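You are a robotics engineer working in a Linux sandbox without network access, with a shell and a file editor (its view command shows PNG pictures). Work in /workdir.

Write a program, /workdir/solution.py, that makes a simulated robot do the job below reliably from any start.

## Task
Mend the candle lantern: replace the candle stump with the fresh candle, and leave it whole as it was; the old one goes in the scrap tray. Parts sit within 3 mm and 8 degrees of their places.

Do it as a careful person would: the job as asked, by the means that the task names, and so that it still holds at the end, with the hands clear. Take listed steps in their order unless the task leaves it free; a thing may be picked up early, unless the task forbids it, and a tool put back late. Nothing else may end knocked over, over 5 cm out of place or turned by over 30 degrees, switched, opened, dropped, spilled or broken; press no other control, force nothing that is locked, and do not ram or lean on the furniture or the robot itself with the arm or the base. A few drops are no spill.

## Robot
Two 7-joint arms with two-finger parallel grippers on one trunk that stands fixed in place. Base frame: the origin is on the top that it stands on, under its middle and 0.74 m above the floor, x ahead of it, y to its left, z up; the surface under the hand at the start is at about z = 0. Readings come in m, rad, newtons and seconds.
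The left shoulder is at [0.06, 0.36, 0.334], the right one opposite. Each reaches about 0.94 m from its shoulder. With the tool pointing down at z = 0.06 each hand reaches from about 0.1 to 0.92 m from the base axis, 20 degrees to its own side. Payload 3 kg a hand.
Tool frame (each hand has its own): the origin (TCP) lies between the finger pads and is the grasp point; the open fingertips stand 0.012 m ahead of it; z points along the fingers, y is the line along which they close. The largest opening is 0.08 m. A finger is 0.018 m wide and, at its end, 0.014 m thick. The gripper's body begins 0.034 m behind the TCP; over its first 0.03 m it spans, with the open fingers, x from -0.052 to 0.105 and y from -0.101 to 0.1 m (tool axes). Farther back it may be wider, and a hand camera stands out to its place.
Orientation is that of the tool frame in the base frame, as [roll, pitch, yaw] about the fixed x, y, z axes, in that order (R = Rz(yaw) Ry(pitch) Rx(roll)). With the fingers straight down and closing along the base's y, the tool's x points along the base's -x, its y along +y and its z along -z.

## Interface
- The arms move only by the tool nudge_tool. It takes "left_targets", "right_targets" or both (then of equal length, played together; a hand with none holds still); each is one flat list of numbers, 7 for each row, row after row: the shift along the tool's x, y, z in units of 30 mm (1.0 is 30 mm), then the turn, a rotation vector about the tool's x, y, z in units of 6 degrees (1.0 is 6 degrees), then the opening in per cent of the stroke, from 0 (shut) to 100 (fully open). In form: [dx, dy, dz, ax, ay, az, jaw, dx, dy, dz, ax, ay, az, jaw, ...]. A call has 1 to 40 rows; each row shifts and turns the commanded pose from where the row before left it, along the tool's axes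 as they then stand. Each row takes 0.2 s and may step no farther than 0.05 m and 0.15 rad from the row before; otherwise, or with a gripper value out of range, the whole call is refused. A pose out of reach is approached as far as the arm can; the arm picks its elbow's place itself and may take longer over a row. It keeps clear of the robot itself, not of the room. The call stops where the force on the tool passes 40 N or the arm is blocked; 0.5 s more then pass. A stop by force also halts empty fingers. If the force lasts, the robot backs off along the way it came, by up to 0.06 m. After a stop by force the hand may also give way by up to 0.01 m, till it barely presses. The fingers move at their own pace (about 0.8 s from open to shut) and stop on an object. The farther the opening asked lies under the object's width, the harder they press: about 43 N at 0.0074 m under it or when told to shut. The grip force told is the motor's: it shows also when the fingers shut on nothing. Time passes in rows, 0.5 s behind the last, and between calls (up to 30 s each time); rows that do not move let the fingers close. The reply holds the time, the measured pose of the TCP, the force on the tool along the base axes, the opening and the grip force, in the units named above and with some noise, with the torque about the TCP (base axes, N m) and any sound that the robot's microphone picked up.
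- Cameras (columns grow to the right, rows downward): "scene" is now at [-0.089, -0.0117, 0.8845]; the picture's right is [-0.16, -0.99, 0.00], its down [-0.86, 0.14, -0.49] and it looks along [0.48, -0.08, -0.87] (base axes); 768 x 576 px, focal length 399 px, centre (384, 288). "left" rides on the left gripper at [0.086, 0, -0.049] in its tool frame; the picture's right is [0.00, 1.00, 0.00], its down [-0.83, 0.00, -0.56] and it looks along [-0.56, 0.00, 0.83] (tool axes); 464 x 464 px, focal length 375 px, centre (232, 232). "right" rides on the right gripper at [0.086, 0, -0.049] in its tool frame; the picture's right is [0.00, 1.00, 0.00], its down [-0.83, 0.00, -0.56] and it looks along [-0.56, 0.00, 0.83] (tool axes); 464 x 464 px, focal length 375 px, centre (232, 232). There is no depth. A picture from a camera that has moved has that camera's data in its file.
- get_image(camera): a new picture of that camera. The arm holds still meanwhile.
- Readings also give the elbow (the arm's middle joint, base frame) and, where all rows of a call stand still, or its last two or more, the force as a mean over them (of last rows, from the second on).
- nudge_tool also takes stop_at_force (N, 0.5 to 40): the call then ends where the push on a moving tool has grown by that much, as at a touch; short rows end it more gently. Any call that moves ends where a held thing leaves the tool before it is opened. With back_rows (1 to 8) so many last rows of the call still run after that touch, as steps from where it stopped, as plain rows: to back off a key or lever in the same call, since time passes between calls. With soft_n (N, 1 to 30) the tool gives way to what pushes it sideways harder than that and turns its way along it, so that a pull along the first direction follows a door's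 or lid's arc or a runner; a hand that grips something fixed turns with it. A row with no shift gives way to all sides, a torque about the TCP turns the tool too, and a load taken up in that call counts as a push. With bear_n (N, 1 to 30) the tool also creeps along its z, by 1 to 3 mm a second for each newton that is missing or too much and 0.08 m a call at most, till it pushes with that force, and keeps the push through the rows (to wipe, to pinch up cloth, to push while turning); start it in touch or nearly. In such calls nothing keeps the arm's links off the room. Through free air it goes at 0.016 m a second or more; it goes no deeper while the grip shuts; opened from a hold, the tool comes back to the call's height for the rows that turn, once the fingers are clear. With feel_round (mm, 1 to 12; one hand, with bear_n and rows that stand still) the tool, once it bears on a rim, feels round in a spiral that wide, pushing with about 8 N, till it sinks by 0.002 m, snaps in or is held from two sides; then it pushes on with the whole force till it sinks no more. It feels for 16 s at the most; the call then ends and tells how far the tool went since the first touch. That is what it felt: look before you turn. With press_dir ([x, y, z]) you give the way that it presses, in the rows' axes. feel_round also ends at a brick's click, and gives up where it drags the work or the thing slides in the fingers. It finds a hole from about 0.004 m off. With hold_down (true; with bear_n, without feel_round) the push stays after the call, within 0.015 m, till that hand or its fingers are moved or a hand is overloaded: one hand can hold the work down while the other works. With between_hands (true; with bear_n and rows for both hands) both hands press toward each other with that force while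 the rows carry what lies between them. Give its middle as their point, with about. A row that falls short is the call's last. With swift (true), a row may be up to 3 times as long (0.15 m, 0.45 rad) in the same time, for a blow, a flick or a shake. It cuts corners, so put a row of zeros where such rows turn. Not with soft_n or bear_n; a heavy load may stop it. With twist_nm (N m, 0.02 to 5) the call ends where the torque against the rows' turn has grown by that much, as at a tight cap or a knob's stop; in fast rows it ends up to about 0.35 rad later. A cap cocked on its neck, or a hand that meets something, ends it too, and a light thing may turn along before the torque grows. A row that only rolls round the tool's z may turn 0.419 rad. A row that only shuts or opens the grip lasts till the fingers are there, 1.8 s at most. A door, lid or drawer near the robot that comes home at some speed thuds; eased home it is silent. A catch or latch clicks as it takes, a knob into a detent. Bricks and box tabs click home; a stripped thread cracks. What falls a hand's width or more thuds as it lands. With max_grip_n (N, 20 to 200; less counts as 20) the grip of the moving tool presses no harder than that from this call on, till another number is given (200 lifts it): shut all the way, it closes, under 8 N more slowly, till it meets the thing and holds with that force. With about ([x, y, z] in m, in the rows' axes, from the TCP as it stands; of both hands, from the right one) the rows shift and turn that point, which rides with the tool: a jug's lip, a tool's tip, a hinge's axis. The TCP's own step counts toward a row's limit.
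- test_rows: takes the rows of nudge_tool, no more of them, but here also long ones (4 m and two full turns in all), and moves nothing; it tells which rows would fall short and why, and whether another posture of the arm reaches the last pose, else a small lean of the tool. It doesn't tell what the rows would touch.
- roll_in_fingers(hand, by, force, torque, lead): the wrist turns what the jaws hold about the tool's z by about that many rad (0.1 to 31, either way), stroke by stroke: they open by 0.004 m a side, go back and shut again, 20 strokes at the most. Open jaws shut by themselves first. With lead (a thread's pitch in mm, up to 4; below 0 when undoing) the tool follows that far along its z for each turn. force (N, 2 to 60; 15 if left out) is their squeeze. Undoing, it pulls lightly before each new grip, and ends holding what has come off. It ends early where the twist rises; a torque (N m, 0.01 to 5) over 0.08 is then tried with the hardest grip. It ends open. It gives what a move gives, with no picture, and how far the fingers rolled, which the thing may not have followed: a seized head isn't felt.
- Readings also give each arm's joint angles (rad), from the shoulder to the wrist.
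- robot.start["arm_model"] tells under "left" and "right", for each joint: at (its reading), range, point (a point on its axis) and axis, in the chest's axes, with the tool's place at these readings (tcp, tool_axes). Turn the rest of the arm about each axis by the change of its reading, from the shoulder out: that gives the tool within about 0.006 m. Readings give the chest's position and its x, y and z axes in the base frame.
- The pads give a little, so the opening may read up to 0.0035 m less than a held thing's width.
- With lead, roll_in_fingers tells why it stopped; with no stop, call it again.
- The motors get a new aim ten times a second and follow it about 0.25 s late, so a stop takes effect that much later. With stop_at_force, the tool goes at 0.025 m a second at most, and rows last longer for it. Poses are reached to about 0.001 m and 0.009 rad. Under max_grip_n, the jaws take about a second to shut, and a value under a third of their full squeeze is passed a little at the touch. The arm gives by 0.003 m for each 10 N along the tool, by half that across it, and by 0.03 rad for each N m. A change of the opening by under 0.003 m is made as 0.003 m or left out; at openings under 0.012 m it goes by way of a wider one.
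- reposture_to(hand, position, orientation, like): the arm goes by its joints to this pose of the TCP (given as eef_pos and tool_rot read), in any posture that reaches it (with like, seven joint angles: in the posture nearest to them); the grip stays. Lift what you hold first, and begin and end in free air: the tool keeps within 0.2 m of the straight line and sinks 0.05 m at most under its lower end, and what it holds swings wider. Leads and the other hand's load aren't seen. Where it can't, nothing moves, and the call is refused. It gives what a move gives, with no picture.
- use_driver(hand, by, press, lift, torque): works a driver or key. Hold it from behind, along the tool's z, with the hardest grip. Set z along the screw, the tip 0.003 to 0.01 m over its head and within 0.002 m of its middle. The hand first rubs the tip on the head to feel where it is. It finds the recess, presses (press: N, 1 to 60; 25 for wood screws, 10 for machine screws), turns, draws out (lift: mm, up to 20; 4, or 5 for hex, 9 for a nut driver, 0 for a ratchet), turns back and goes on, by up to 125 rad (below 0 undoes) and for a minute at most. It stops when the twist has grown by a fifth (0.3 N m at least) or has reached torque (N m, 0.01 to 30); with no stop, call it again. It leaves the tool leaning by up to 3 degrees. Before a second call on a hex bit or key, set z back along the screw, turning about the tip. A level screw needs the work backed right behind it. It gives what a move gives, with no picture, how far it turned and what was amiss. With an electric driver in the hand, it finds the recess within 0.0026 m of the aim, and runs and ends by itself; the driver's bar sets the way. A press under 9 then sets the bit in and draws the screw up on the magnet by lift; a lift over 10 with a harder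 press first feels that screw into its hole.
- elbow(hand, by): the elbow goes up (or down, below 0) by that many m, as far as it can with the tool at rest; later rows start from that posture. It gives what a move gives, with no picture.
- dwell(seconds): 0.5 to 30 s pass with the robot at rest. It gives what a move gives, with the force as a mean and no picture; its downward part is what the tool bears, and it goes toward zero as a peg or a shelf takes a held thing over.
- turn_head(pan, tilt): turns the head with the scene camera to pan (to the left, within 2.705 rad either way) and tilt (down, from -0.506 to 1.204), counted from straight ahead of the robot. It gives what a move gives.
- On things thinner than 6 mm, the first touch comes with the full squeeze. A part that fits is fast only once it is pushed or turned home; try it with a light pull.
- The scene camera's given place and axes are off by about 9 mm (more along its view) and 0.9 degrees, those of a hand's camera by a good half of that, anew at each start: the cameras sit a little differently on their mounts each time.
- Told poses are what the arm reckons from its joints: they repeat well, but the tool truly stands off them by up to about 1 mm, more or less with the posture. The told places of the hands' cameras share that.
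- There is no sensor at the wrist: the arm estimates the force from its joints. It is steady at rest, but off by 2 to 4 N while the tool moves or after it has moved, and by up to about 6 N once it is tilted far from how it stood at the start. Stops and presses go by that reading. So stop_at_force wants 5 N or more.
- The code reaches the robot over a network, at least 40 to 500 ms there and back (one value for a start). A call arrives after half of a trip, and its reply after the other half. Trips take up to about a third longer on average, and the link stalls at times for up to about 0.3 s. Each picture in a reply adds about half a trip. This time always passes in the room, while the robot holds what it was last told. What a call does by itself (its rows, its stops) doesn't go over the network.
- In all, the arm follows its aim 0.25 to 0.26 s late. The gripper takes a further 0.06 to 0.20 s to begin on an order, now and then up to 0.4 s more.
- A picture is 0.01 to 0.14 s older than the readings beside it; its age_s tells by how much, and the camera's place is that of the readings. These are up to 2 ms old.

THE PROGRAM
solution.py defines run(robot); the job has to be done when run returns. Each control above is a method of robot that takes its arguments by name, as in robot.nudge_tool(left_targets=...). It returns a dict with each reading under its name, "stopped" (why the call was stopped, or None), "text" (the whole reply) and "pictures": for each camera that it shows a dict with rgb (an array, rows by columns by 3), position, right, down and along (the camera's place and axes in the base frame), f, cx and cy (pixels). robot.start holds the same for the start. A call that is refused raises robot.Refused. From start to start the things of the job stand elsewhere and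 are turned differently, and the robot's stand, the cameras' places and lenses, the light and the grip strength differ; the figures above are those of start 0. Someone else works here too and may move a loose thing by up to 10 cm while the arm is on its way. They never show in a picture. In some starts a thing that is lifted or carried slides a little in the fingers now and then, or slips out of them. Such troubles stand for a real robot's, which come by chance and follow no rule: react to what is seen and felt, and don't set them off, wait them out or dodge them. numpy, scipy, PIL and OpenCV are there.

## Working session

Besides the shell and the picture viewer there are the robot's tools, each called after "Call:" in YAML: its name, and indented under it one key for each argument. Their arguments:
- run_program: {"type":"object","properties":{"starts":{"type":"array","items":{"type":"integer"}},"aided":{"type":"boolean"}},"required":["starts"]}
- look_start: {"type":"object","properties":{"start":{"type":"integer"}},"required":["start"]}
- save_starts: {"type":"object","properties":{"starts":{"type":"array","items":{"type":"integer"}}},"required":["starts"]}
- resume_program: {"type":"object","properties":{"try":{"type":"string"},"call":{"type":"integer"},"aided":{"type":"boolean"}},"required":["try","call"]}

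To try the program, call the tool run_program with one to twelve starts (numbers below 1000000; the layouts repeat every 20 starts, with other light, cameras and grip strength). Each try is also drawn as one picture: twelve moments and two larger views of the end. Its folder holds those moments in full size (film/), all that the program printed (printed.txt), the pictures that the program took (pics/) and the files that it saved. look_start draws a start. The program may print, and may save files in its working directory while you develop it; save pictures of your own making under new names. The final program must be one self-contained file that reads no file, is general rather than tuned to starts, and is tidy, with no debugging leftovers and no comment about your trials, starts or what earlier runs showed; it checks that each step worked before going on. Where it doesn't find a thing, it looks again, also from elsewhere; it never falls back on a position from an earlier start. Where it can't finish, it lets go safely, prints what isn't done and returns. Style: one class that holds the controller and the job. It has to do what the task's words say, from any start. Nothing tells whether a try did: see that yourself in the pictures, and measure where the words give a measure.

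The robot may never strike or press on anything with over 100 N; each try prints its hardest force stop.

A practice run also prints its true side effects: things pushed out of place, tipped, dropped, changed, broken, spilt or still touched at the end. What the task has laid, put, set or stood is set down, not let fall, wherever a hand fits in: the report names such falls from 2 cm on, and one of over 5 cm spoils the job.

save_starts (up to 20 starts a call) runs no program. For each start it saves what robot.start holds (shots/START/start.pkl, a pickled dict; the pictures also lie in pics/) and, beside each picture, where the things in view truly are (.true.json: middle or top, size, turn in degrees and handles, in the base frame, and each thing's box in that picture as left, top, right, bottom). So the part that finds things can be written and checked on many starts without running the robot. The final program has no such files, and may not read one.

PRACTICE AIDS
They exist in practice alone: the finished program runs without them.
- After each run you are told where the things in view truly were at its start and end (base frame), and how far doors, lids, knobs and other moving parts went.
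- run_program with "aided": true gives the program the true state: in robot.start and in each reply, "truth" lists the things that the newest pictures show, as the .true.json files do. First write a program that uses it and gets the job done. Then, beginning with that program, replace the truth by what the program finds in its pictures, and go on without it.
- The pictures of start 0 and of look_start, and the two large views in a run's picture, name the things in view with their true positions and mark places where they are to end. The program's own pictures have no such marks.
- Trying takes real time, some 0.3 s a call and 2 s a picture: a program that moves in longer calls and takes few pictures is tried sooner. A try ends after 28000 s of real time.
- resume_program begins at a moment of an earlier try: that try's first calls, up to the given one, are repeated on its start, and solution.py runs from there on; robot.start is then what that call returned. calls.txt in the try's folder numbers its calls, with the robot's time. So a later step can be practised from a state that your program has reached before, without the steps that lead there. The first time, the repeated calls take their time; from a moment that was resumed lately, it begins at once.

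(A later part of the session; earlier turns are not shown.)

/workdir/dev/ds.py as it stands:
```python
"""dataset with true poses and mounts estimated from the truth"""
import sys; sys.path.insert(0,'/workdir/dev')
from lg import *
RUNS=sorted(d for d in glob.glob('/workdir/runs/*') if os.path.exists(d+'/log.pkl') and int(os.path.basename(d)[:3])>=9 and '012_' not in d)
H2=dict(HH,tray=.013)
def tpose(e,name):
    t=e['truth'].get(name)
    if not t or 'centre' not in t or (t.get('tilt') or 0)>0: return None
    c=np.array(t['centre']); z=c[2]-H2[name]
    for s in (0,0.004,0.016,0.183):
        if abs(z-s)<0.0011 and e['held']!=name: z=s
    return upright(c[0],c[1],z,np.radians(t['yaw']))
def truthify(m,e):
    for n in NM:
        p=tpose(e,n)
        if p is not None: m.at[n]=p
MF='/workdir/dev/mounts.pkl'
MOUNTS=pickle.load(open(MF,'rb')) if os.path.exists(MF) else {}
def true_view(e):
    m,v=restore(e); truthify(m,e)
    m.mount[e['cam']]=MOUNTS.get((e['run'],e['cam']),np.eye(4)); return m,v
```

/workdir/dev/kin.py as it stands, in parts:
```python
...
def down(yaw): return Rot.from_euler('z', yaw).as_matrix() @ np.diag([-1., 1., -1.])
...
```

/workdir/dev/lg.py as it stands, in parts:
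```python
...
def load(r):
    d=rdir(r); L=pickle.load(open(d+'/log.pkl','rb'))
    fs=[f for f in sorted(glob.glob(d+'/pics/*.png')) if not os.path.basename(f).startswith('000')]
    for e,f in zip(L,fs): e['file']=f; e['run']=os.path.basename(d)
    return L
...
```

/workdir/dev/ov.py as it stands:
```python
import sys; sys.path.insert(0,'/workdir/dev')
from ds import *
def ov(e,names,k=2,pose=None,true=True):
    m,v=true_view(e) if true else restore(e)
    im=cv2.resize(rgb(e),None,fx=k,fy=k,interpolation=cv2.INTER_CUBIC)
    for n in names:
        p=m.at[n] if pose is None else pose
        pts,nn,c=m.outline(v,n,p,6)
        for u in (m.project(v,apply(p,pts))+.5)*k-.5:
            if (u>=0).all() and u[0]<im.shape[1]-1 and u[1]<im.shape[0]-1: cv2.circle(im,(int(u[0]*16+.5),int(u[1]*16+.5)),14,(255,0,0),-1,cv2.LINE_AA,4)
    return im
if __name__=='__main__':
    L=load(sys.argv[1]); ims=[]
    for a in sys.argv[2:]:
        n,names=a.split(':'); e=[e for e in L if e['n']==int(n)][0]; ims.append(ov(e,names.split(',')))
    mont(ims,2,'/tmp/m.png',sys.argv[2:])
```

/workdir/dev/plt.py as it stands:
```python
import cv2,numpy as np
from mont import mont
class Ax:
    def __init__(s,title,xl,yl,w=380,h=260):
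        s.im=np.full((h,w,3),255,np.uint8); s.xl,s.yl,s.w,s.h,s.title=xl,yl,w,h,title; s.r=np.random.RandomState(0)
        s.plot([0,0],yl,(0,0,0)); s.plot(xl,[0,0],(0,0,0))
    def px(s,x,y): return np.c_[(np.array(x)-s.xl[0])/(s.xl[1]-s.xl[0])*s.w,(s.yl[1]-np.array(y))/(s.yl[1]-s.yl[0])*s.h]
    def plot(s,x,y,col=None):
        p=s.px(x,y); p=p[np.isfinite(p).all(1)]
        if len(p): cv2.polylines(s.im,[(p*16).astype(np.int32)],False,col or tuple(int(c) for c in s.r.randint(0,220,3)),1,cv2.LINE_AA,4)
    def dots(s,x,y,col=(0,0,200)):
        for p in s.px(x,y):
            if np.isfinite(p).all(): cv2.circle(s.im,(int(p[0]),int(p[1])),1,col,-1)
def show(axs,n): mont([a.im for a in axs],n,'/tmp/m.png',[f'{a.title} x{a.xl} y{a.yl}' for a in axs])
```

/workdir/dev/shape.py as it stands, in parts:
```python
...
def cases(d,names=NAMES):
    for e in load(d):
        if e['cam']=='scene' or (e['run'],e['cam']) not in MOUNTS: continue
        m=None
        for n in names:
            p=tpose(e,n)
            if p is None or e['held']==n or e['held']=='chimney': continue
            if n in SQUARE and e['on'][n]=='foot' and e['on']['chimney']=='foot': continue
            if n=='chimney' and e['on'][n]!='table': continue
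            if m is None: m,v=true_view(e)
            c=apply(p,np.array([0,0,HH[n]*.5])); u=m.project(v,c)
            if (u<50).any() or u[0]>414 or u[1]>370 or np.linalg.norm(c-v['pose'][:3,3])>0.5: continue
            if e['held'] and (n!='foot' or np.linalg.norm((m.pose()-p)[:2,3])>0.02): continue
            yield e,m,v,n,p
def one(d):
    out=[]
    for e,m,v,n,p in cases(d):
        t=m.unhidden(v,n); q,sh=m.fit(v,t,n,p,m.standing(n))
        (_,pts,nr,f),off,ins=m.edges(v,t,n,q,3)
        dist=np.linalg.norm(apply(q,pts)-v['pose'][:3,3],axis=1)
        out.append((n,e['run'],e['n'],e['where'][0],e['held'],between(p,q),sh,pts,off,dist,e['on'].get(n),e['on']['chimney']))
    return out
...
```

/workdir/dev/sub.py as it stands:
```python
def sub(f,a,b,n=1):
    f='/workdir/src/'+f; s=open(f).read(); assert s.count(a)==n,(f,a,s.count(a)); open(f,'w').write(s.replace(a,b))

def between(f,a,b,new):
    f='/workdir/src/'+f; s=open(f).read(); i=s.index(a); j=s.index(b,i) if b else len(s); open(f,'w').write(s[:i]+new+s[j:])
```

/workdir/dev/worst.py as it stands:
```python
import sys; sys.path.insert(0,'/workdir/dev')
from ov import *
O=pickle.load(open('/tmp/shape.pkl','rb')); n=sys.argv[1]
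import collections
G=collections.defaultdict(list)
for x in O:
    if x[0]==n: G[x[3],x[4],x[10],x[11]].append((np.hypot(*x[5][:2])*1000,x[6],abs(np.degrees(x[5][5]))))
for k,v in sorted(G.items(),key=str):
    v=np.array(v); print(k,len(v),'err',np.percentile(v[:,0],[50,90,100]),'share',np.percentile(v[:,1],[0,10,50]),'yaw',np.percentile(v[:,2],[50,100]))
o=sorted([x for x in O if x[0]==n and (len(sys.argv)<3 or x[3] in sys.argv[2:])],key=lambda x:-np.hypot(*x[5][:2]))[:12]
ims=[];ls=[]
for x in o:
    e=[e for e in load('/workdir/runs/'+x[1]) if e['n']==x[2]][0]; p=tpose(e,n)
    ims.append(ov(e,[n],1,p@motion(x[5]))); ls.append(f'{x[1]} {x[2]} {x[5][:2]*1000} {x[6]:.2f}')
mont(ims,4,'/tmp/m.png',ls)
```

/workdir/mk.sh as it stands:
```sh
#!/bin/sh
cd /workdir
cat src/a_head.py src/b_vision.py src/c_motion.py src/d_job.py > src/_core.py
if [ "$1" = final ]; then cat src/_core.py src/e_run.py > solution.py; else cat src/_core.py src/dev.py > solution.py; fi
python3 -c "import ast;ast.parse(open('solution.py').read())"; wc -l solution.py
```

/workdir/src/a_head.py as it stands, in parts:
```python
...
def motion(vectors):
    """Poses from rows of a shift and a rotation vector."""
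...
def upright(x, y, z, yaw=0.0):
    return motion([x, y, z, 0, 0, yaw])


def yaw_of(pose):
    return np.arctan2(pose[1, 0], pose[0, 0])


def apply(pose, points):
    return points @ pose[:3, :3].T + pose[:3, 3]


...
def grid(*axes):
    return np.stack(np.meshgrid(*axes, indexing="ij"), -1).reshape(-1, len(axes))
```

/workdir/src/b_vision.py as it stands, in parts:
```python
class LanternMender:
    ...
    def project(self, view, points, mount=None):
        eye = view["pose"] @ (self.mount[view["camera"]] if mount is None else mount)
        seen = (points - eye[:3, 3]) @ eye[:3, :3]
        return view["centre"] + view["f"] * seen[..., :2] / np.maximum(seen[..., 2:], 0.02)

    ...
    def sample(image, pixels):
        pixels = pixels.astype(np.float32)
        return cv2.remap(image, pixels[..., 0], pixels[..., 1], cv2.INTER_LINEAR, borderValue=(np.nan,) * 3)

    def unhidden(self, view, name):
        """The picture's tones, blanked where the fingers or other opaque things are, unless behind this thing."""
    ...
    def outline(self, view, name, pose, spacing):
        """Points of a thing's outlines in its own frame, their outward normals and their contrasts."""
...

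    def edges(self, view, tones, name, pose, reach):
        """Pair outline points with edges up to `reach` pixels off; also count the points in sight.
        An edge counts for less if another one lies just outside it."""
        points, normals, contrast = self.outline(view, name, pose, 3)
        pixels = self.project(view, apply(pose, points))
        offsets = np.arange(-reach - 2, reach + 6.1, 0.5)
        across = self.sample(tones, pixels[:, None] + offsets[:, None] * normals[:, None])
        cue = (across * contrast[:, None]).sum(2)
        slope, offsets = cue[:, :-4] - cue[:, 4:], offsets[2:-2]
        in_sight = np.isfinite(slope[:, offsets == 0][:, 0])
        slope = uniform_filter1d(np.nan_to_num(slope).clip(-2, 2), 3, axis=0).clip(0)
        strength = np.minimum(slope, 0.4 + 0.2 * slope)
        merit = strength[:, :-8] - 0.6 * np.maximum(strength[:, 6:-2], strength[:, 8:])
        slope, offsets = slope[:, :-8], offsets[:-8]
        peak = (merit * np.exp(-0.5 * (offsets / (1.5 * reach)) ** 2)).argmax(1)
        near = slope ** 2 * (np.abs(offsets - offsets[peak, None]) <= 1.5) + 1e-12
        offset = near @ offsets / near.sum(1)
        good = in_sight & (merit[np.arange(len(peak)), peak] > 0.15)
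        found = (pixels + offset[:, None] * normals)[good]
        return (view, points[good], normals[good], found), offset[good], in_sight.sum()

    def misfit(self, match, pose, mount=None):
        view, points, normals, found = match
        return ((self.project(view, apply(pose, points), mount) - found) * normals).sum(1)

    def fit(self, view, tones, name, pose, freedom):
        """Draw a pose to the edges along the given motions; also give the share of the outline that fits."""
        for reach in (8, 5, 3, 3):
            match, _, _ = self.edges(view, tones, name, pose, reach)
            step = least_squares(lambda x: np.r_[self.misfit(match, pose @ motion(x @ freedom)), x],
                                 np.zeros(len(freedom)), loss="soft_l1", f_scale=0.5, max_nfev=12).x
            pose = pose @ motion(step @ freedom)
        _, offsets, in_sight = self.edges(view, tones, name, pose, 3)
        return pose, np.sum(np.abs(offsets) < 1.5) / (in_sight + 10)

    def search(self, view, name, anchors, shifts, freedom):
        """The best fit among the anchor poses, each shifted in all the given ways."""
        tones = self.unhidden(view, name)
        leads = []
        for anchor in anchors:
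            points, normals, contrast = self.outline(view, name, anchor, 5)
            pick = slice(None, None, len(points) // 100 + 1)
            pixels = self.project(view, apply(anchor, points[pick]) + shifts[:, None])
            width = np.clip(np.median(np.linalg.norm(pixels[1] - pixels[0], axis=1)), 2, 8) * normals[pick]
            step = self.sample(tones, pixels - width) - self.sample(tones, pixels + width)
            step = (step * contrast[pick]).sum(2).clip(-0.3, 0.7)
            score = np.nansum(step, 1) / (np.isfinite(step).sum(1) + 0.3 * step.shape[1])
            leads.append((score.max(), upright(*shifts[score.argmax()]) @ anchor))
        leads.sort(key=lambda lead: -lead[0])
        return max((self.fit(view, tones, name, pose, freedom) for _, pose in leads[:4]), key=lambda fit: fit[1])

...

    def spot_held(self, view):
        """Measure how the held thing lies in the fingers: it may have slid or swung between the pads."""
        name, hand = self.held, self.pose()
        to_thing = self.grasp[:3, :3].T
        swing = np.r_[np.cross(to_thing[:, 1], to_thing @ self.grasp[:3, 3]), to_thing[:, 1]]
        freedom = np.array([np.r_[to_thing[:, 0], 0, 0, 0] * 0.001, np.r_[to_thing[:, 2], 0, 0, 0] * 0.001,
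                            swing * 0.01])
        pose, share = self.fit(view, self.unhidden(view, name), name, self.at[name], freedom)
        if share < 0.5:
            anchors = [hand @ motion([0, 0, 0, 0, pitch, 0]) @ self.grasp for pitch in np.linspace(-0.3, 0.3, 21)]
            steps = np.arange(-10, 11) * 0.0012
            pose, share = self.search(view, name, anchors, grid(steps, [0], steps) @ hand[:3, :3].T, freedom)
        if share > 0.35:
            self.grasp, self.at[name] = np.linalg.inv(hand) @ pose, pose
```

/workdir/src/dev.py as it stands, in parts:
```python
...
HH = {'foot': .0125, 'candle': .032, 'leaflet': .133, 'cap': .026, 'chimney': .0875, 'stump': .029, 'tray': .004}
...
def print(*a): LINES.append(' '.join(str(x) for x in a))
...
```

```bash
cd /workdir; python3 - <<'E'
import sys; sys.path.insert(0,'dev')
from sub import *
between('b_vision.py','    def edges(','    def search(','''    def edges(self, view, tones, name, pose, reach):
        """Pair outline points with edges up to `reach` off; also give the share of the outline that lies on edges.
        The unit is a pixel, or more from close up. An edge counts for less if another lies just outside it."""
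        points, normals, contrast = self.outline(view, name, pose, 3)
        placed = apply(pose, points)
        pixels = self.project(view, placed)
        unit = np.clip(0.18 / np.linalg.norm(placed - view["pose"][:3, 3], axis=1, keepdims=True), 1, 3)
        offsets = np.arange(-reach - 2, reach + 6.1, 0.5)
        across = self.sample(tones, pixels[:, None] + offsets[:, None] * (unit * normals)[:, None])
        cue = (across * contrast[:, None]).sum(2)
        slope, offsets = cue[:, :-4] - cue[:, 4:], offsets[2:-10]
        in_sight = np.isfinite(slope[:, np.abs(offsets).argmin()])
        slope = uniform_filter1d(np.nan_to_num(slope).clip(-2, 2), 3, axis=0).clip(0)
        strength = np.minimum(slope, 0.4 + 0.2 * slope)
        merit = strength[:, :-8] - 0.6 * np.maximum(strength[:, 6:-2], strength[:, 8:])
        peak = (merit * np.exp(-0.5 * (offsets / (1.5 * reach)) ** 2)).argmax(1)
        near = slope[:, :-8] ** 2 * (np.abs(offsets - offsets[peak, None]) <= 1.5) + 1e-12
        offset = near @ offsets / near.sum(1)
        good = in_sight & (merit[np.arange(len(peak)), peak] > 0.15)
        found = pixels + offset[:, None] * unit * normals
        share = np.sum(good & (np.abs(offset) < 1.5)) / (in_sight.sum() + 10)
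        return (view, points[good], (normals / unit)[good], found[good]), share

    def misfit(self, match, pose, mount=None):
        """How far the outline points lie from their edges, with large distances played down."""
        view, points, normals, found = match
        miss = ((self.project(view, apply(pose, points), mount) - found) * normals).sum(1)
        return miss / (1 + 2 * miss ** 2) ** 0.3

    def fit(self, view, tones, name, pose, freedom):
        """Draw a pose to the edges along the given motions; also give the share of the outline that fits."""
        x = np.zeros(len(freedom))
        for reach in (8, 5, 3, 3):
            match, _ = self.edges(view, tones, name, pose @ motion(x @ freedom), reach)
            x = least_squares(lambda x: np.r_[self.misfit(match, pose @ motion(x @ freedom)), x], x, max_nfev=12).x
        pose = pose @ motion(x @ freedom)
        return pose, self.edges(view, tones, name, pose, 3)[1]

''')
E
./mk.sh; sed -i 's/(_,pts,nr,f),off,ins=m.edges(v,t,n,q,3)/(_,pts,nr,f),ins=m.edges(v,t,n,q,3); off=-((m.project(v,apply(q,pts))-f)*nr).sum(1)/np.linalg.norm(nr,axis=1)/; /if n==.chimney. and e/d' dev/shape.py
export OMP_NUM_THREADS=1 OPENBLAS_NUM_THREADS=1; timeout 200 python3 -W ignore dev/shape.py; python3 dev/worst.py chimney pick recheck is_set
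```

```text
1028 solution.py
('is_set', None, 'table', 'table') 29 err [0.57 0.87 1.5 ] share [0.5  0.78 0.89] yaw [0. 0.]
('look_round', None, 'table', 'table') 25 err [0.83 1.64 3.52] share [0.49 0.56 0.9 ] yaw [0. 0.]
('pick', None, 'table', 'table') 27 err [0.63 1.73 1.98] share [0.48 0.59 0.81] yaw [0. 0.]sed: -e expression #1, char 127: unknown option to 's'
multiprocessing.pool.RemoteTraceback: 
"""
Traceback (most recent call last):
  File "/workdir/dev/shape.py", line 25, in one
    (_,pts,nr,f),off,ins=m.edges(v,t,n,q,3)
    ^^^^^^^^^^^^^^^^^^^^
ValueError: not enough values to unpack (expected 3, got 2)
"""

The above exception was the direct cause of the following exception:

Traceback (most recent call last):
  File "/workdir/dev/shape.py", line 30, in <module>
    with Pool(2) as P: O=sum(P.map(one,RUNS),[])
                             ~~~~~^^^^^^^^^^
ValueError: not enough values to unpack (expected 3, got 2)
```

```bash
cd /workdir; python3 - <<'E'
s=open('dev/shape.py').read()
s=s.replace("(_,pts,nr,f),off,ins=m.edges(v,t,n,q,3)","(_,pts,nr,f),ins=m.edges(v,t,n,q,3); off=-((m.project(v,apply(q,pts))-f)*nr).sum(1)/np.linalg.norm(nr,axis=1)")
s=s.replace("            if n=='chimney' and e['on'][n]!='table': continue\n","            if n=='chimney' and e['on'][n]=='foot' and e['on']['cap']=='foot': continue\n")
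s=s.replace("(n!='foot' or np","(n not in ('foot','chimney') or np")
open('dev/shape.py','w').write(s)
E
export OMP_NUM_THREADS=1 OPENBLAS_NUM_THREADS=1; timeout 200 python3 -W ignore dev/shape.py; python3 dev/worst.py chimney pick recheck is_set;python3 dev/worst.py candle;  python3 dev/worst.py stump
```

```text
foot 663 xy err pct50/90/99 [0.52 1.51 3.66] yaw [0. 0. 0.] share pct1/10/50 [0.46 0.52 0.67]
     z0:-0.3/-0.5/-0.1 z12:0.6/-0.0/-0.1 z24:-0.2/-0.5/-1.2
cap 429 xy err pct50/90/99 [0.56 1.4  2.49] yaw [0. 0. 0.] share pct1/10/50 [0.74 0.81 0.88]
     z8:0.4/-0.0/-0.3 z12:-0.4/-0.4/-0.3 z20:-0.7/-0.4/-0.3 z24:0.6/0.0/-0.2 z48:-0.2/-0.3/-0.2 z52:-0.2/-0.4/0.1
candle 136 xy err pct50/90/99 [0.95 1.81 3.17] yaw [0.48 2.21 3.48] share pct1/10/50 [0.47 0.67 0.77]
     z0:-0.0/0.0/-0.3 z16:-0.2/-0.3/-0.3 z62:-0.1/-0.3/-0.5
stump 127 xy err pct50/90/99 [1.96 4.18 9.92] yaw [0.67 4.67 8.71] share pct1/10/50 [0.29 0.36 0.48]
     z0:0.4/0.1/-0.1 z16:-1.2/0.0/0.1 z32:-0.3/-1.7/0.1
chimney 215 xy err pct50/90/99 [1.3  2.68 3.95] yaw [0. 0. 0.] share pct1/10/50 [0.41 0.47 0.6 ]
     z0:-/0.6/0.2 z36:-/0.0/0.1 z56:-/0.2/-0.5 z82:-1.5/-0.7/-0.7 z176:-0.2/-0.2/-0.6
tray 61 xy err pct50/90/99 [1.59 3.04 4.08] yaw [0.15 0.42 0.84] share pct1/10/50 [0.49 0.61 0.74]
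     z0:-0.1/-0.1/-0.2 z24:0.0/-0.0/-0.2
('is_set', None, 'foot', 'foot') 9 err [0.95 2.64 3.59] share [0.41 0.42 0.5 ] yaw [0. 0.]
('is_set', None, 'table', 'table') 29 err [0.46 0.88 1.52] share [0.52 0.79 0.9 ] yaw [0. 0.]
('look_round', None, 'foot', 'foot') 31 err [1.36 2.2  7.74] share [0.45 0.5  0.59] yaw [0. 0.]
('look_round', None, 'table', 'table') 25 err [0.78 1.65 3.37] share [0.5  0.54 0.9 ] yaw [0. 0.]
('pick', 'cap', 'foot', 'foot') 22 err [2.4  2.78 3.29] share [0.42 0.45 0.53] yaw [0. 0.]
('pick', None, 'foot', 'foot') 54 err [1.91 2.69 2.99] share [0.38 0.46 0.55] yaw [0. 0.]
('pick', None, 'table', 'table') 27 err [0.55 1.74 2.27] share [0.52 0.65 0.87] yaw [0. 0.]
('recheck', 'cap', 'foot', 'foot') 18 err [2.57 3.7  4.06] share [0.4  0.42 0.48] yaw [0. 0.]
('is_set', None, 'foot', 'table') 9 err [0.69 1.2  1.3 ] share [0.65 0.69 0.73] yaw [0.23 0.34]
('is_set', None, 'table', 'foot') 2 err [1.58 2.1  2.24] share [0.66 0.68 0.75] yaw [1.04 1.35]
('is_set', None, 'table', 'table') 2 err [1.8  2.47 2.63] share [0.72 0.73 0.74] yaw [2.26 2.8 ]
('look_round', None, 'table', 'foot') 6 err [0.75 1.26 1.44] share [0.63 0.67 0.74] yaw [0.55 1.6 ]
('look_round', None, 'table', 'table') 24 err [0.89 1.62 3.07] share [0.7  0.74 0.81] yaw [0.28 1.11]
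('pick', None, 'table', 'foot') 16 err [1.12 1.82 1.86] share [0.   0.49 0.71] yaw [1.27 3.66]
('pick', None, 'table', 'table') 23 err [0.55 1.54 1.99] share [0.66 0.77 0.87] yaw [0.31 0.7 ]
('sight', None, 'table', 'foot') 32 err [1.42 2.45 3.73] share [0.63 0.66 0.74] yaw [1.46 4.66]
('sight', None, 'table', 'table') 21 err [0.89 1.25 1.75] share [0.68 0.7  0.8 ] yaw [0.22 1.15]
('true_pose', None, 'table', 'table') 1 err [1.01 1.01 1.01] share [0.7 0.7 0.7] yaw [0.16 0.16]
('is_set', None, 'foot', 'table') 4 err [ 7.28 11.08 11.18] share [0.32 0.35 0.42] yaw [2.19 6.01]
('is_set', None, 'tray', 'foot') 4 err [3.59 4.38 4.48] share [0.55 0.57 0.63] yaw [0.61 0.87]
('is_set', None, 'tray', 'table') 18 err [1.22 2.09 2.75] share [0.38 0.42 0.48] yaw [0.28 1.14]
('look_round', None, 'foot', 'table') 31 err [3.56 5.12 7.23] share [0.26 0.36 0.48] yaw [ 0.96 10.  ]
('look_round', None, 'table', 'table') 6 err [1.57 2.11 2.32] share [0.57 0.58 0.61] yaw [0.35 0.97]
('look_round', None, 'tray', 'foot') 1 err [3.63 3.63 3.63] share [0.53 0.53 0.53] yaw [0.6 0.6]
('look_round', None, 'tray', 'table') 1 err [2.67 2.67 2.67] share [0.62 0.62 0.62] yaw [1. 1.]
('pick', None, 'foot', 'table') 37 err [1.86 2.88 3.22] share [0.3  0.34 0.46] yaw [0.65 5.12]
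('pick', None, 'table', 'table') 7 err [1.33 1.91 2.03] share [0.4  0.41 0.51] yaw [0.67 2.31]
('sight', None, 'foot', 'table') 12 err [1.85 3.19 4.19] share [0.33 0.35 0.43] yaw [1.44 5.29]
('sight', None, 'table', 'table') 6 err [0.77 1.82 2.43] share [0.44 0.45 0.49] yaw [0.61 3.19]
```

View /tmp/m.png

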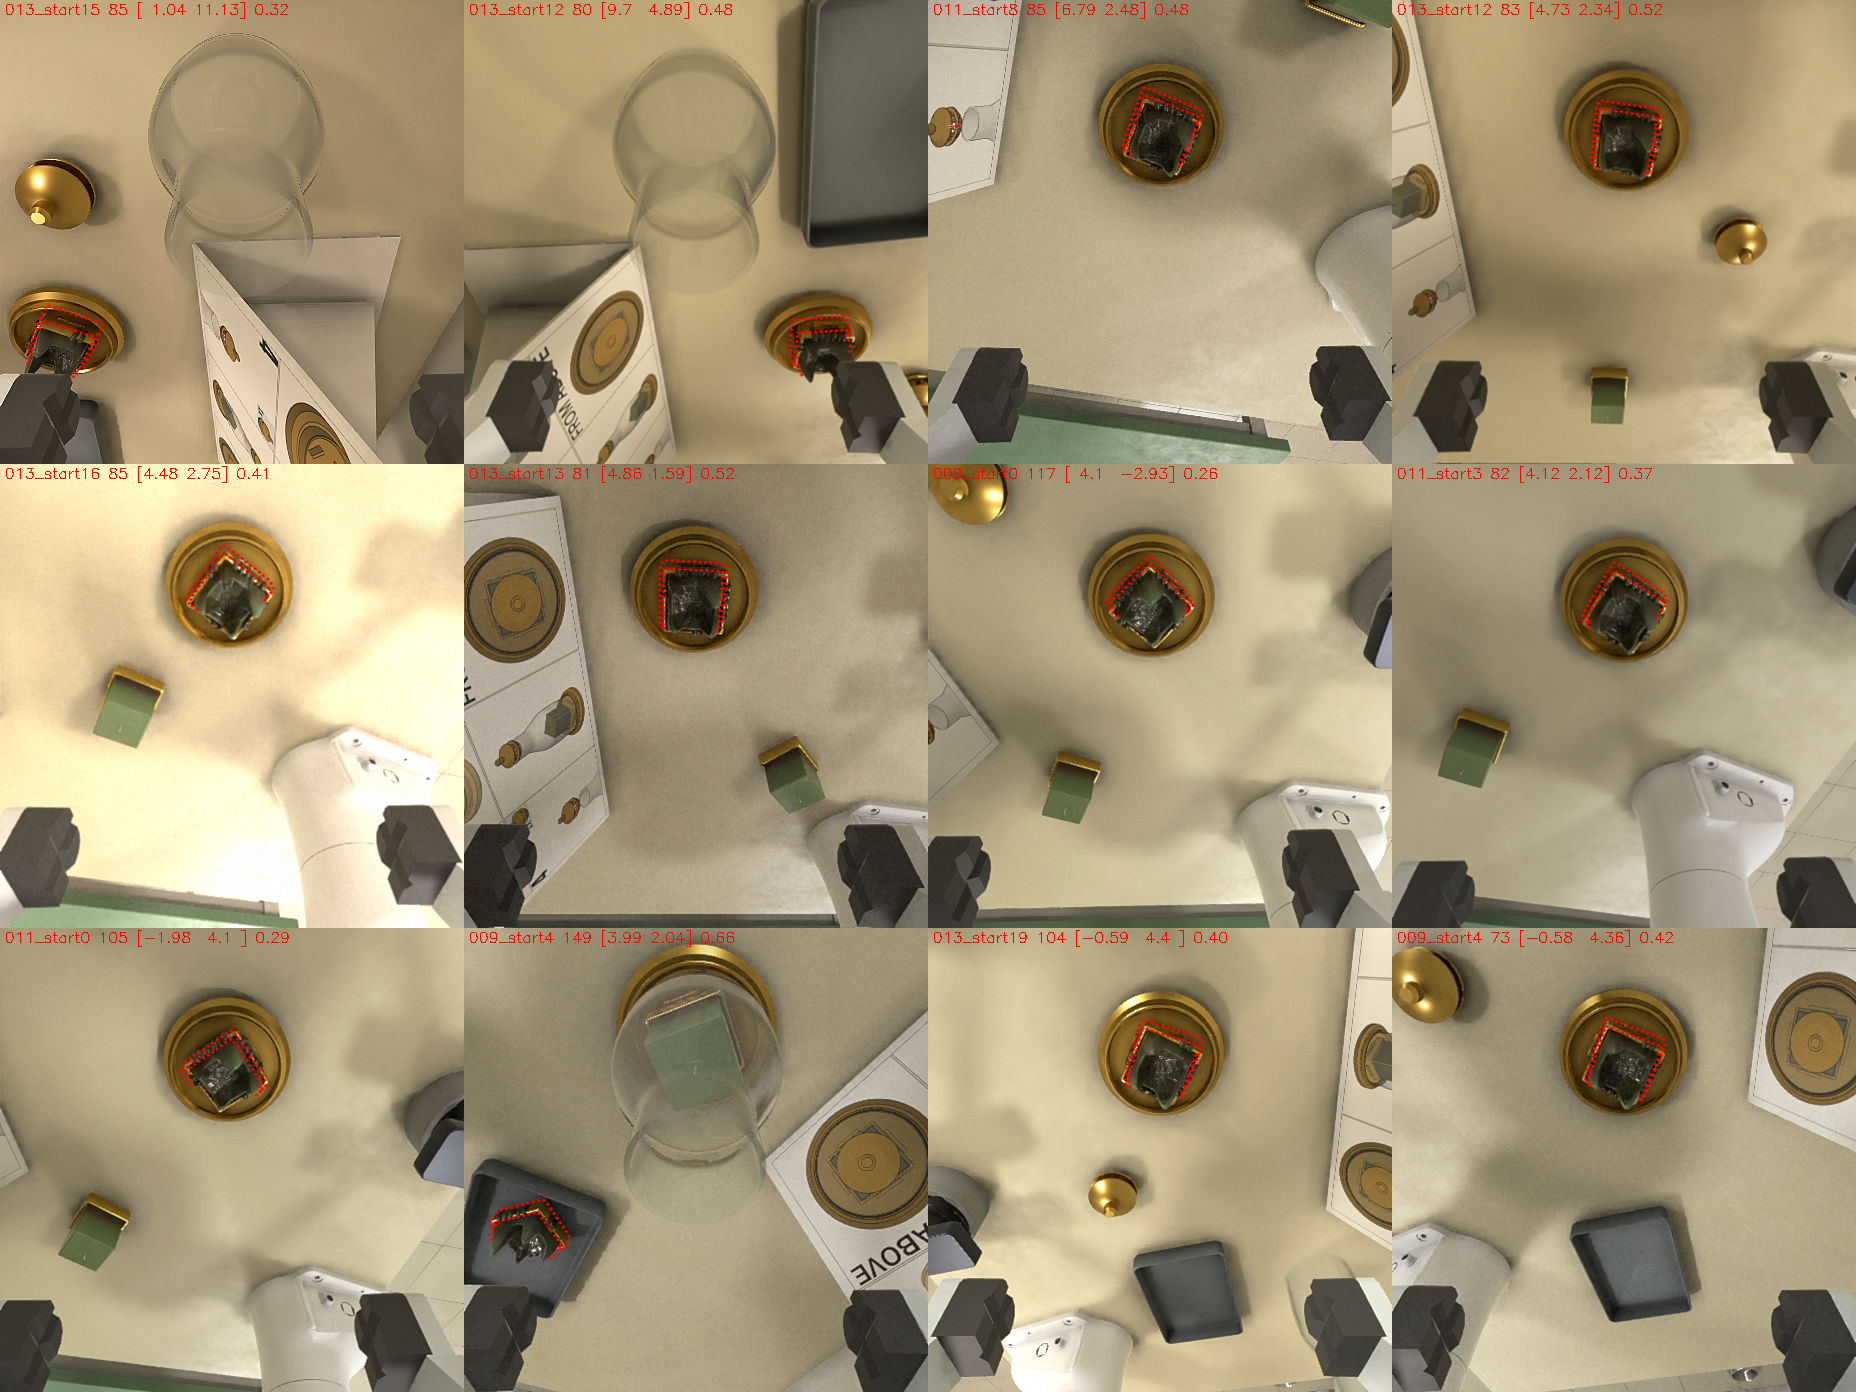

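```bash
cd /workdir; cat > dev/held.py <<'E'
import sys; sys.path.insert(0,'/workdir/dev')
from ds import *
from multiprocessing import Pool
import collections,time
def true_grasp(m,e):
    n=e['held']; t=e['truth'].get(n)
    if not t or t['tilt']>1: return None
    c=apply(np.linalg.inv(m.pose()),np.array(t['centre']))
    return upright(c[0],0,c[2]-HH[n],yaw_of(e['grasp']))
def one(d):
    out=[]; rs=np.random.RandomState(0)
    for e in load(d):
        if not e['held'] or (e['run'],e['cam']) not in MOUNTS: continue
        m,v=true_view(e); n=e['held']; g=true_grasp(m,e)
        if g is None: continue
        for kind,off in (('none',np.eye(4)),('z',upright(0,0,rs.uniform(0.004,0.028))),('swing',motion([0,0,0,0,rs.choice([-1,1])*rs.uniform(0.05,0.2),0]))):
            m.grasp=off@g; m.at[n]=m.pose()@m.grasp; t0=time.time(); m.spot_held(v)
            d_=between(g,m.grasp); b=(m.grasp-g)[:3,3]
            out.append((n,kind,e['run'],e['n'],e['where'][0],b*1000,np.degrees(np.linalg.norm(d_[3:])),getattr(m,'dbg',None),time.time()-t0,m.grasp))
    return out
if __name__=='__main__':
    with Pool(2) as P: O=sum(P.map(one,RUNS[::int(sys.argv[1])],1),[])
    pickle.dump(O,open('/tmp/held.pkl','wb'))
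    G=collections.defaultdict(list)
    for x in O: G[x[0],x[1]].append((abs(x[5][0]),abs(x[5][2]),x[6],*x[7],x[8]))
    for k,v in sorted(G.items()):
        v=np.array(v); P=lambda i,q:np.percentile(v[:,i],q)
        print(k,len(v),'x',P(0,[50,90,100]),'z',P(1,[50,90,100]),'tilt',P(2,[50,90,100]),'stay',P(3,[0,10,50,90]),'best',P(4,[0,10,50]),'gain',np.percentile(v[:,4]-v[:,3],[0,10,50,90,100]),'t',v[:,5].mean().round(2))
E
python3 - <<'E'
import sys; sys.path.insert(0,'dev')
from sub import *
between('b_vision.py','    def spot_held(',None,'''    def spot_held(self, view):
        """See whether the held thing has slid or swung between the pads, and if so how it lies now."""
        name, hand = self.held, self.pose()
        to_thing = self.grasp[:3, :3].T
        swing = np.r_[np.cross(to_thing[:, 1], to_thing @ self.grasp[:3, 3]), to_thing[:, 1]]
        freedom = np.array([np.r_[to_thing[:, 0], 0, 0, 0] * 0.0002, np.r_[to_thing[:, 2], 0, 0, 0] * 0.002,
                            swing * 0.003])
        anchors = [hand @ motion([0, 0, 0, 0, pitch, 0]) @ upright(0, 0, -sunk) @ self.grasp
                   for pitch, sunk in grid(np.linspace(-0.24, 0.24, 17), np.arange(-0.007, 0.03, 0.007))]
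        pose, share = self.search(view, name, anchors, grid([0], [0], np.linspace(-0.004, 0.004, 7)), freedom)
        tones = self.unhidden(view, name)
        unmoved = self.edges(view, tones, name, self.at[name], 3)[1]
        self.dbg = (unmoved, share)
        if share > max(unmoved + 0.0, 0.3):
            self.grasp, self.at[name] = np.linalg.inv(hand) @ pose, pose
''')
E
./mk.sh; export OMP_NUM_THREADS=1 OPENBLAS_NUM_THREADS=1; time timeout 500 python3 -W ignore dev/held.py 2
```

```text
1028 solution.py
('candle', 'none') 29 x [0.78 6.51 8.44] z [0.68 2.27 2.84] tilt [ 1.45 11.06 13.97] stay [0.01 0.14 0.59 0.8 ] best [0.52 0.62 0.71] gain [-0.02 -0.    0.09  0.55  0.81] t 0.13
('candle', 'swing') 29 x [0.53 7.36 8.46] z [0.61 1.86 3.47] tilt [ 0.81 13.67 14.62] stay [0.05 0.14 0.35 0.61] best [0.49 0.59 0.74] gain [0.01 0.12 0.37 0.55 0.73] t 0.13
('candle', 'z') 29 x [2.19 5.51 8.4 ] z [ 1.17 11.49 16.86] tilt [ 3.42  9.35 13.76] stay [0.   0.02 0.13 0.22] best [0.46 0.53 0.7 ] gain [0.3  0.36 0.55 0.72 0.75] t 0.13
('cap', 'none') 57 x [0.66 1.56 2.87] z [0.28 1.11 1.79] tilt [0.2  1.76 3.47] stay [0.21 0.49 0.74 0.92] best [0.41 0.61 0.84] gain [-0.02  0.    0.04  0.33  0.41] t 0.14
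('cap', 'swing') 57 x [0.69 1.6  4.17] z [0.43 0.96 1.72] tilt [1.33 2.07 6.02] stay [0.07 0.1  0.19 0.37] best [0.4  0.62 0.84] gain [0.05 0.32 0.61 0.8  0.85] t 0.14
('cap', 'z') 57 x [0.74 1.52 4.13] z [0.31 1.17 1.85] tilt [1.59 1.73 5.15] stay [0.05 0.07 0.15 0.32] best [0.49 0.61 0.84] gain [0.27 0.42 0.62 0.81 0.87] t 0.15
('chimney', 'none') 57 x [0.46 3.99 5.93] z [1.19 5.02 7.09] tilt [0.16 1.53 2.54] stay [0.21 0.41 0.64 0.82] best [0.53 0.58 0.72] gain [-0.09 -0.02  0.08  0.32  0.51] t 0.13
('chimney', 'swing') 57 x [0.69 4.62 7.56] z [1.32 5.17 7.36] tilt [0.36 1.96 2.95] stay [0.07 0.12 0.2  0.37] best [0.48 0.58 0.72] gain [0.22 0.33 0.51 0.73 0.81] t 0.13
('chimney', 'z') 57 x [0.52 4.01 5.95] z [1.3  5.29 7.1 ] tilt [0.21 1.53 2.51] stay [0.03 0.12 0.24 0.34] best [0.45 0.57 0.71] gain [0.11 0.31 0.51 0.67 0.8 ] t 0.13
('stump', 'none') 61 x [0.6  1.68 3.49] z [0.64 1.81 4.11] tilt [1.69 4.84 8.5 ] stay [0.13 0.25 0.55 0.74] best [0.28 0.55 0.74] gain [-0.18  0.    0.13  0.43  0.52] t 0.13
('stump', 'swing') 61 x [0.58 1.83 9.29] z [ 0.64  1.93 19.36] tilt [ 1.76  4.56 14.62] stay [0.06 0.19 0.4  0.58] best [0.31 0.56 0.72] gain [-0.03  0.09  0.27  0.48  0.78] t 0.13
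('stump', 'z') 61 x [0.97 4.54 8.68] z [ 1.3   3.77 27.49] tilt [ 1.77 10.3  13.74] stay [0.   0.   0.11 0.21] best [0.17 0.45 0.62] gain [0.15 0.31 0.5  0.68 0.8 ] t 0.13
real	0m42.985s
user	1m24.100s
sys	0m0.307s
```

```bash
cd /workdir; python3 - <<'E'
import sys; sys.path.insert(0,'dev')
from sub import *
between('b_vision.py','    def spot_held(',None,'''    def spot_held(self, view):
        """Measure how far the held thing has slid down between the pads. Tells whether it still hangs straight."""
        name, hand = self.held, self.pose()
        fits = []
        for pitches in ([0], [-0.25, -0.2, -0.15, -0.1, -0.06, 0.06, 0.1, 0.15, 0.2, 0.25]):
            anchors = [hand @ motion([0, 0, 0, 0, pitch, 0]) @ upright(0, 0, -sunk) @ self.grasp
                       for pitch, sunk in grid(pitches, np.arange(-0.007, 0.03, 0.007))]
            fits.append(self.search(view, name, anchors, grid([0], [0], np.linspace(-0.004, 0.004, 7)),
                                    np.array([[0, 0, 0.002, 0, 0, 0]])))
        (pose, straight), (_, swung) = fits
        unmoved = self.edges(view, self.unhidden(view, name), name, self.at[name], 3)[1]
        self.dbg = (unmoved, straight, swung)
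        if straight > max(unmoved + 0.0, 0.3):
            self.grasp, self.at[name] = np.linalg.inv(hand) @ pose, pose
        return swung < straight + 0.25
''')
s=open('dev/held.py').read()
s=s.replace("    for e in load(d):\n","    ref=None\n    for e in load(d):\n")
s=s.replace("        if g is None: continue\n","""        if g is None: continue
        if e['where'][0]=='pick' or ref is None or ref[0]!=n:
            q,_=m.fit(v,m.unhidden(v,n),n,m.pose()@g,np.array([np.r_[g[0,:3],0,0,0]*0.001])); ref=(n,(np.linalg.inv(m.pose())@q)[0,3]); ref=(n,np.clip(ref[1],g[0,3]-0.0015,g[0,3]+0.0015))
        g[0,3]=ref[1]
""")
s=s[:s.index("        print(k,len(v)")]+"""        print(k,len(v),'z',P(1,[50,90,100]),'stay',P(3,[0,10,50,90]),'straight',P(4,[0,10,50]),'gain',np.percentile(v[:,4]-v[:,3],[0,10,50,90,100]),'swung-straight',np.percentile(v[:,5]-v[:,4],[0,10,50,90,100]))\n"""
open('dev/held.py','w').write(s)
E
./mk.sh; export OMP_NUM_THREADS=1 OPENBLAS_NUM_THREADS=1; time timeout 500 python3 -W ignore dev/held.py 1
```

```text
1028 solution.py
('candle', 'none') 49 z [ 0.68  2.2  15.83] stay [0.01 0.17 0.64 0.78] straight [0.36 0.53 0.72] gain [-0.08 -0.01  0.04  0.38  0.52] swung-straight [-0.37 -0.19 -0.06  0.1   0.44]
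('candle', 'swing') 49 z [ 2.   18.89 23.24] stay [0.07 0.15 0.35 0.55] straight [0.33 0.38 0.45] gain [-0.07  0.02  0.12  0.31  0.42] swung-straight [-0.16  0.05  0.25  0.36  0.39]
('candle', 'z') 49 z [ 1.09 14.29 15.64] stay [0.   0.01 0.13 0.28] straight [0.39 0.49 0.66] gain [0.26 0.34 0.52 0.67 0.78] swung-straight [-0.19 -0.1   0.01  0.13  0.32]
('cap', 'none') 103 z [0.07 1.09 3.47] stay [0.17 0.51 0.83 0.93] straight [0.38 0.62 0.85] gain [-0.04 -0.01  0.01  0.18  0.46] swung-straight [-0.37 -0.28 -0.15  0.04  0.24]
('cap', 'swing') 103 z [3.52 6.5  9.48] stay [0.03 0.08 0.18 0.45] straight [0.29 0.33 0.45] gain [-0.03  0.14  0.26  0.39  0.47] swung-straight [-0.01  0.1   0.37  0.54  0.64]
('cap', 'z') 103 z [ 0.22  0.98 18.13] stay [0.04 0.06 0.14 0.38] straight [0.38 0.63 0.85] gain [0.2  0.39 0.61 0.81 0.88] swung-straight [-0.43 -0.28 -0.14  0.04  0.24]
('chimney', 'none') 102 z [1.14 5.19 7.96] stay [0.16 0.41 0.62 0.8 ] straight [0.43 0.52 0.68] gain [-0.03 -0.    0.06  0.16  0.37] swung-straight [-0.66 -0.49 -0.28 -0.11  0.05]
('chimney', 'swing') 102 z [ 1.14  5.57 18.51] stay [0.08 0.12 0.21 0.35] straight [0.13 0.18 0.26] gain [-0.03  0.01  0.06  0.14  0.35] swung-straight [-0.1   0.17  0.33  0.55  0.77]
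('chimney', 'z') 102 z [1.26 5.2  7.53] stay [0.04 0.12 0.22 0.36] straight [0.43 0.53 0.68] gain [0.19 0.26 0.43 0.63 0.79] swung-straight [-0.67 -0.49 -0.27 -0.11  0.07]
('stump', 'none') 94 z [0.2  1.25 2.52] stay [0.14 0.27 0.62 0.76] straight [0.41 0.53 0.68] gain [-0.08 -0.01  0.01  0.26  0.51] swung-straight [-0.3  -0.1  -0.    0.09  0.22]
('stump', 'swing') 94 z [0.67 2.06 7.24] stay [0.   0.1  0.4  0.62] straight [0.   0.37 0.48] gain [-0.03  0.    0.08  0.31  0.43] swung-straight [-0.17 -0.01  0.18  0.36  0.47]
('stump', 'z') 94 z [ 0.64  2.58 27.49] stay [0.   0.   0.11 0.19] straight [0.11 0.41 0.61] gain [0.11 0.28 0.5  0.68 0.8 ] swung-straight [-0.22 -0.09 -0.01  0.08  0.22]
real	1m23.364s
user	2m43.652s
sys	0m0.364s
```

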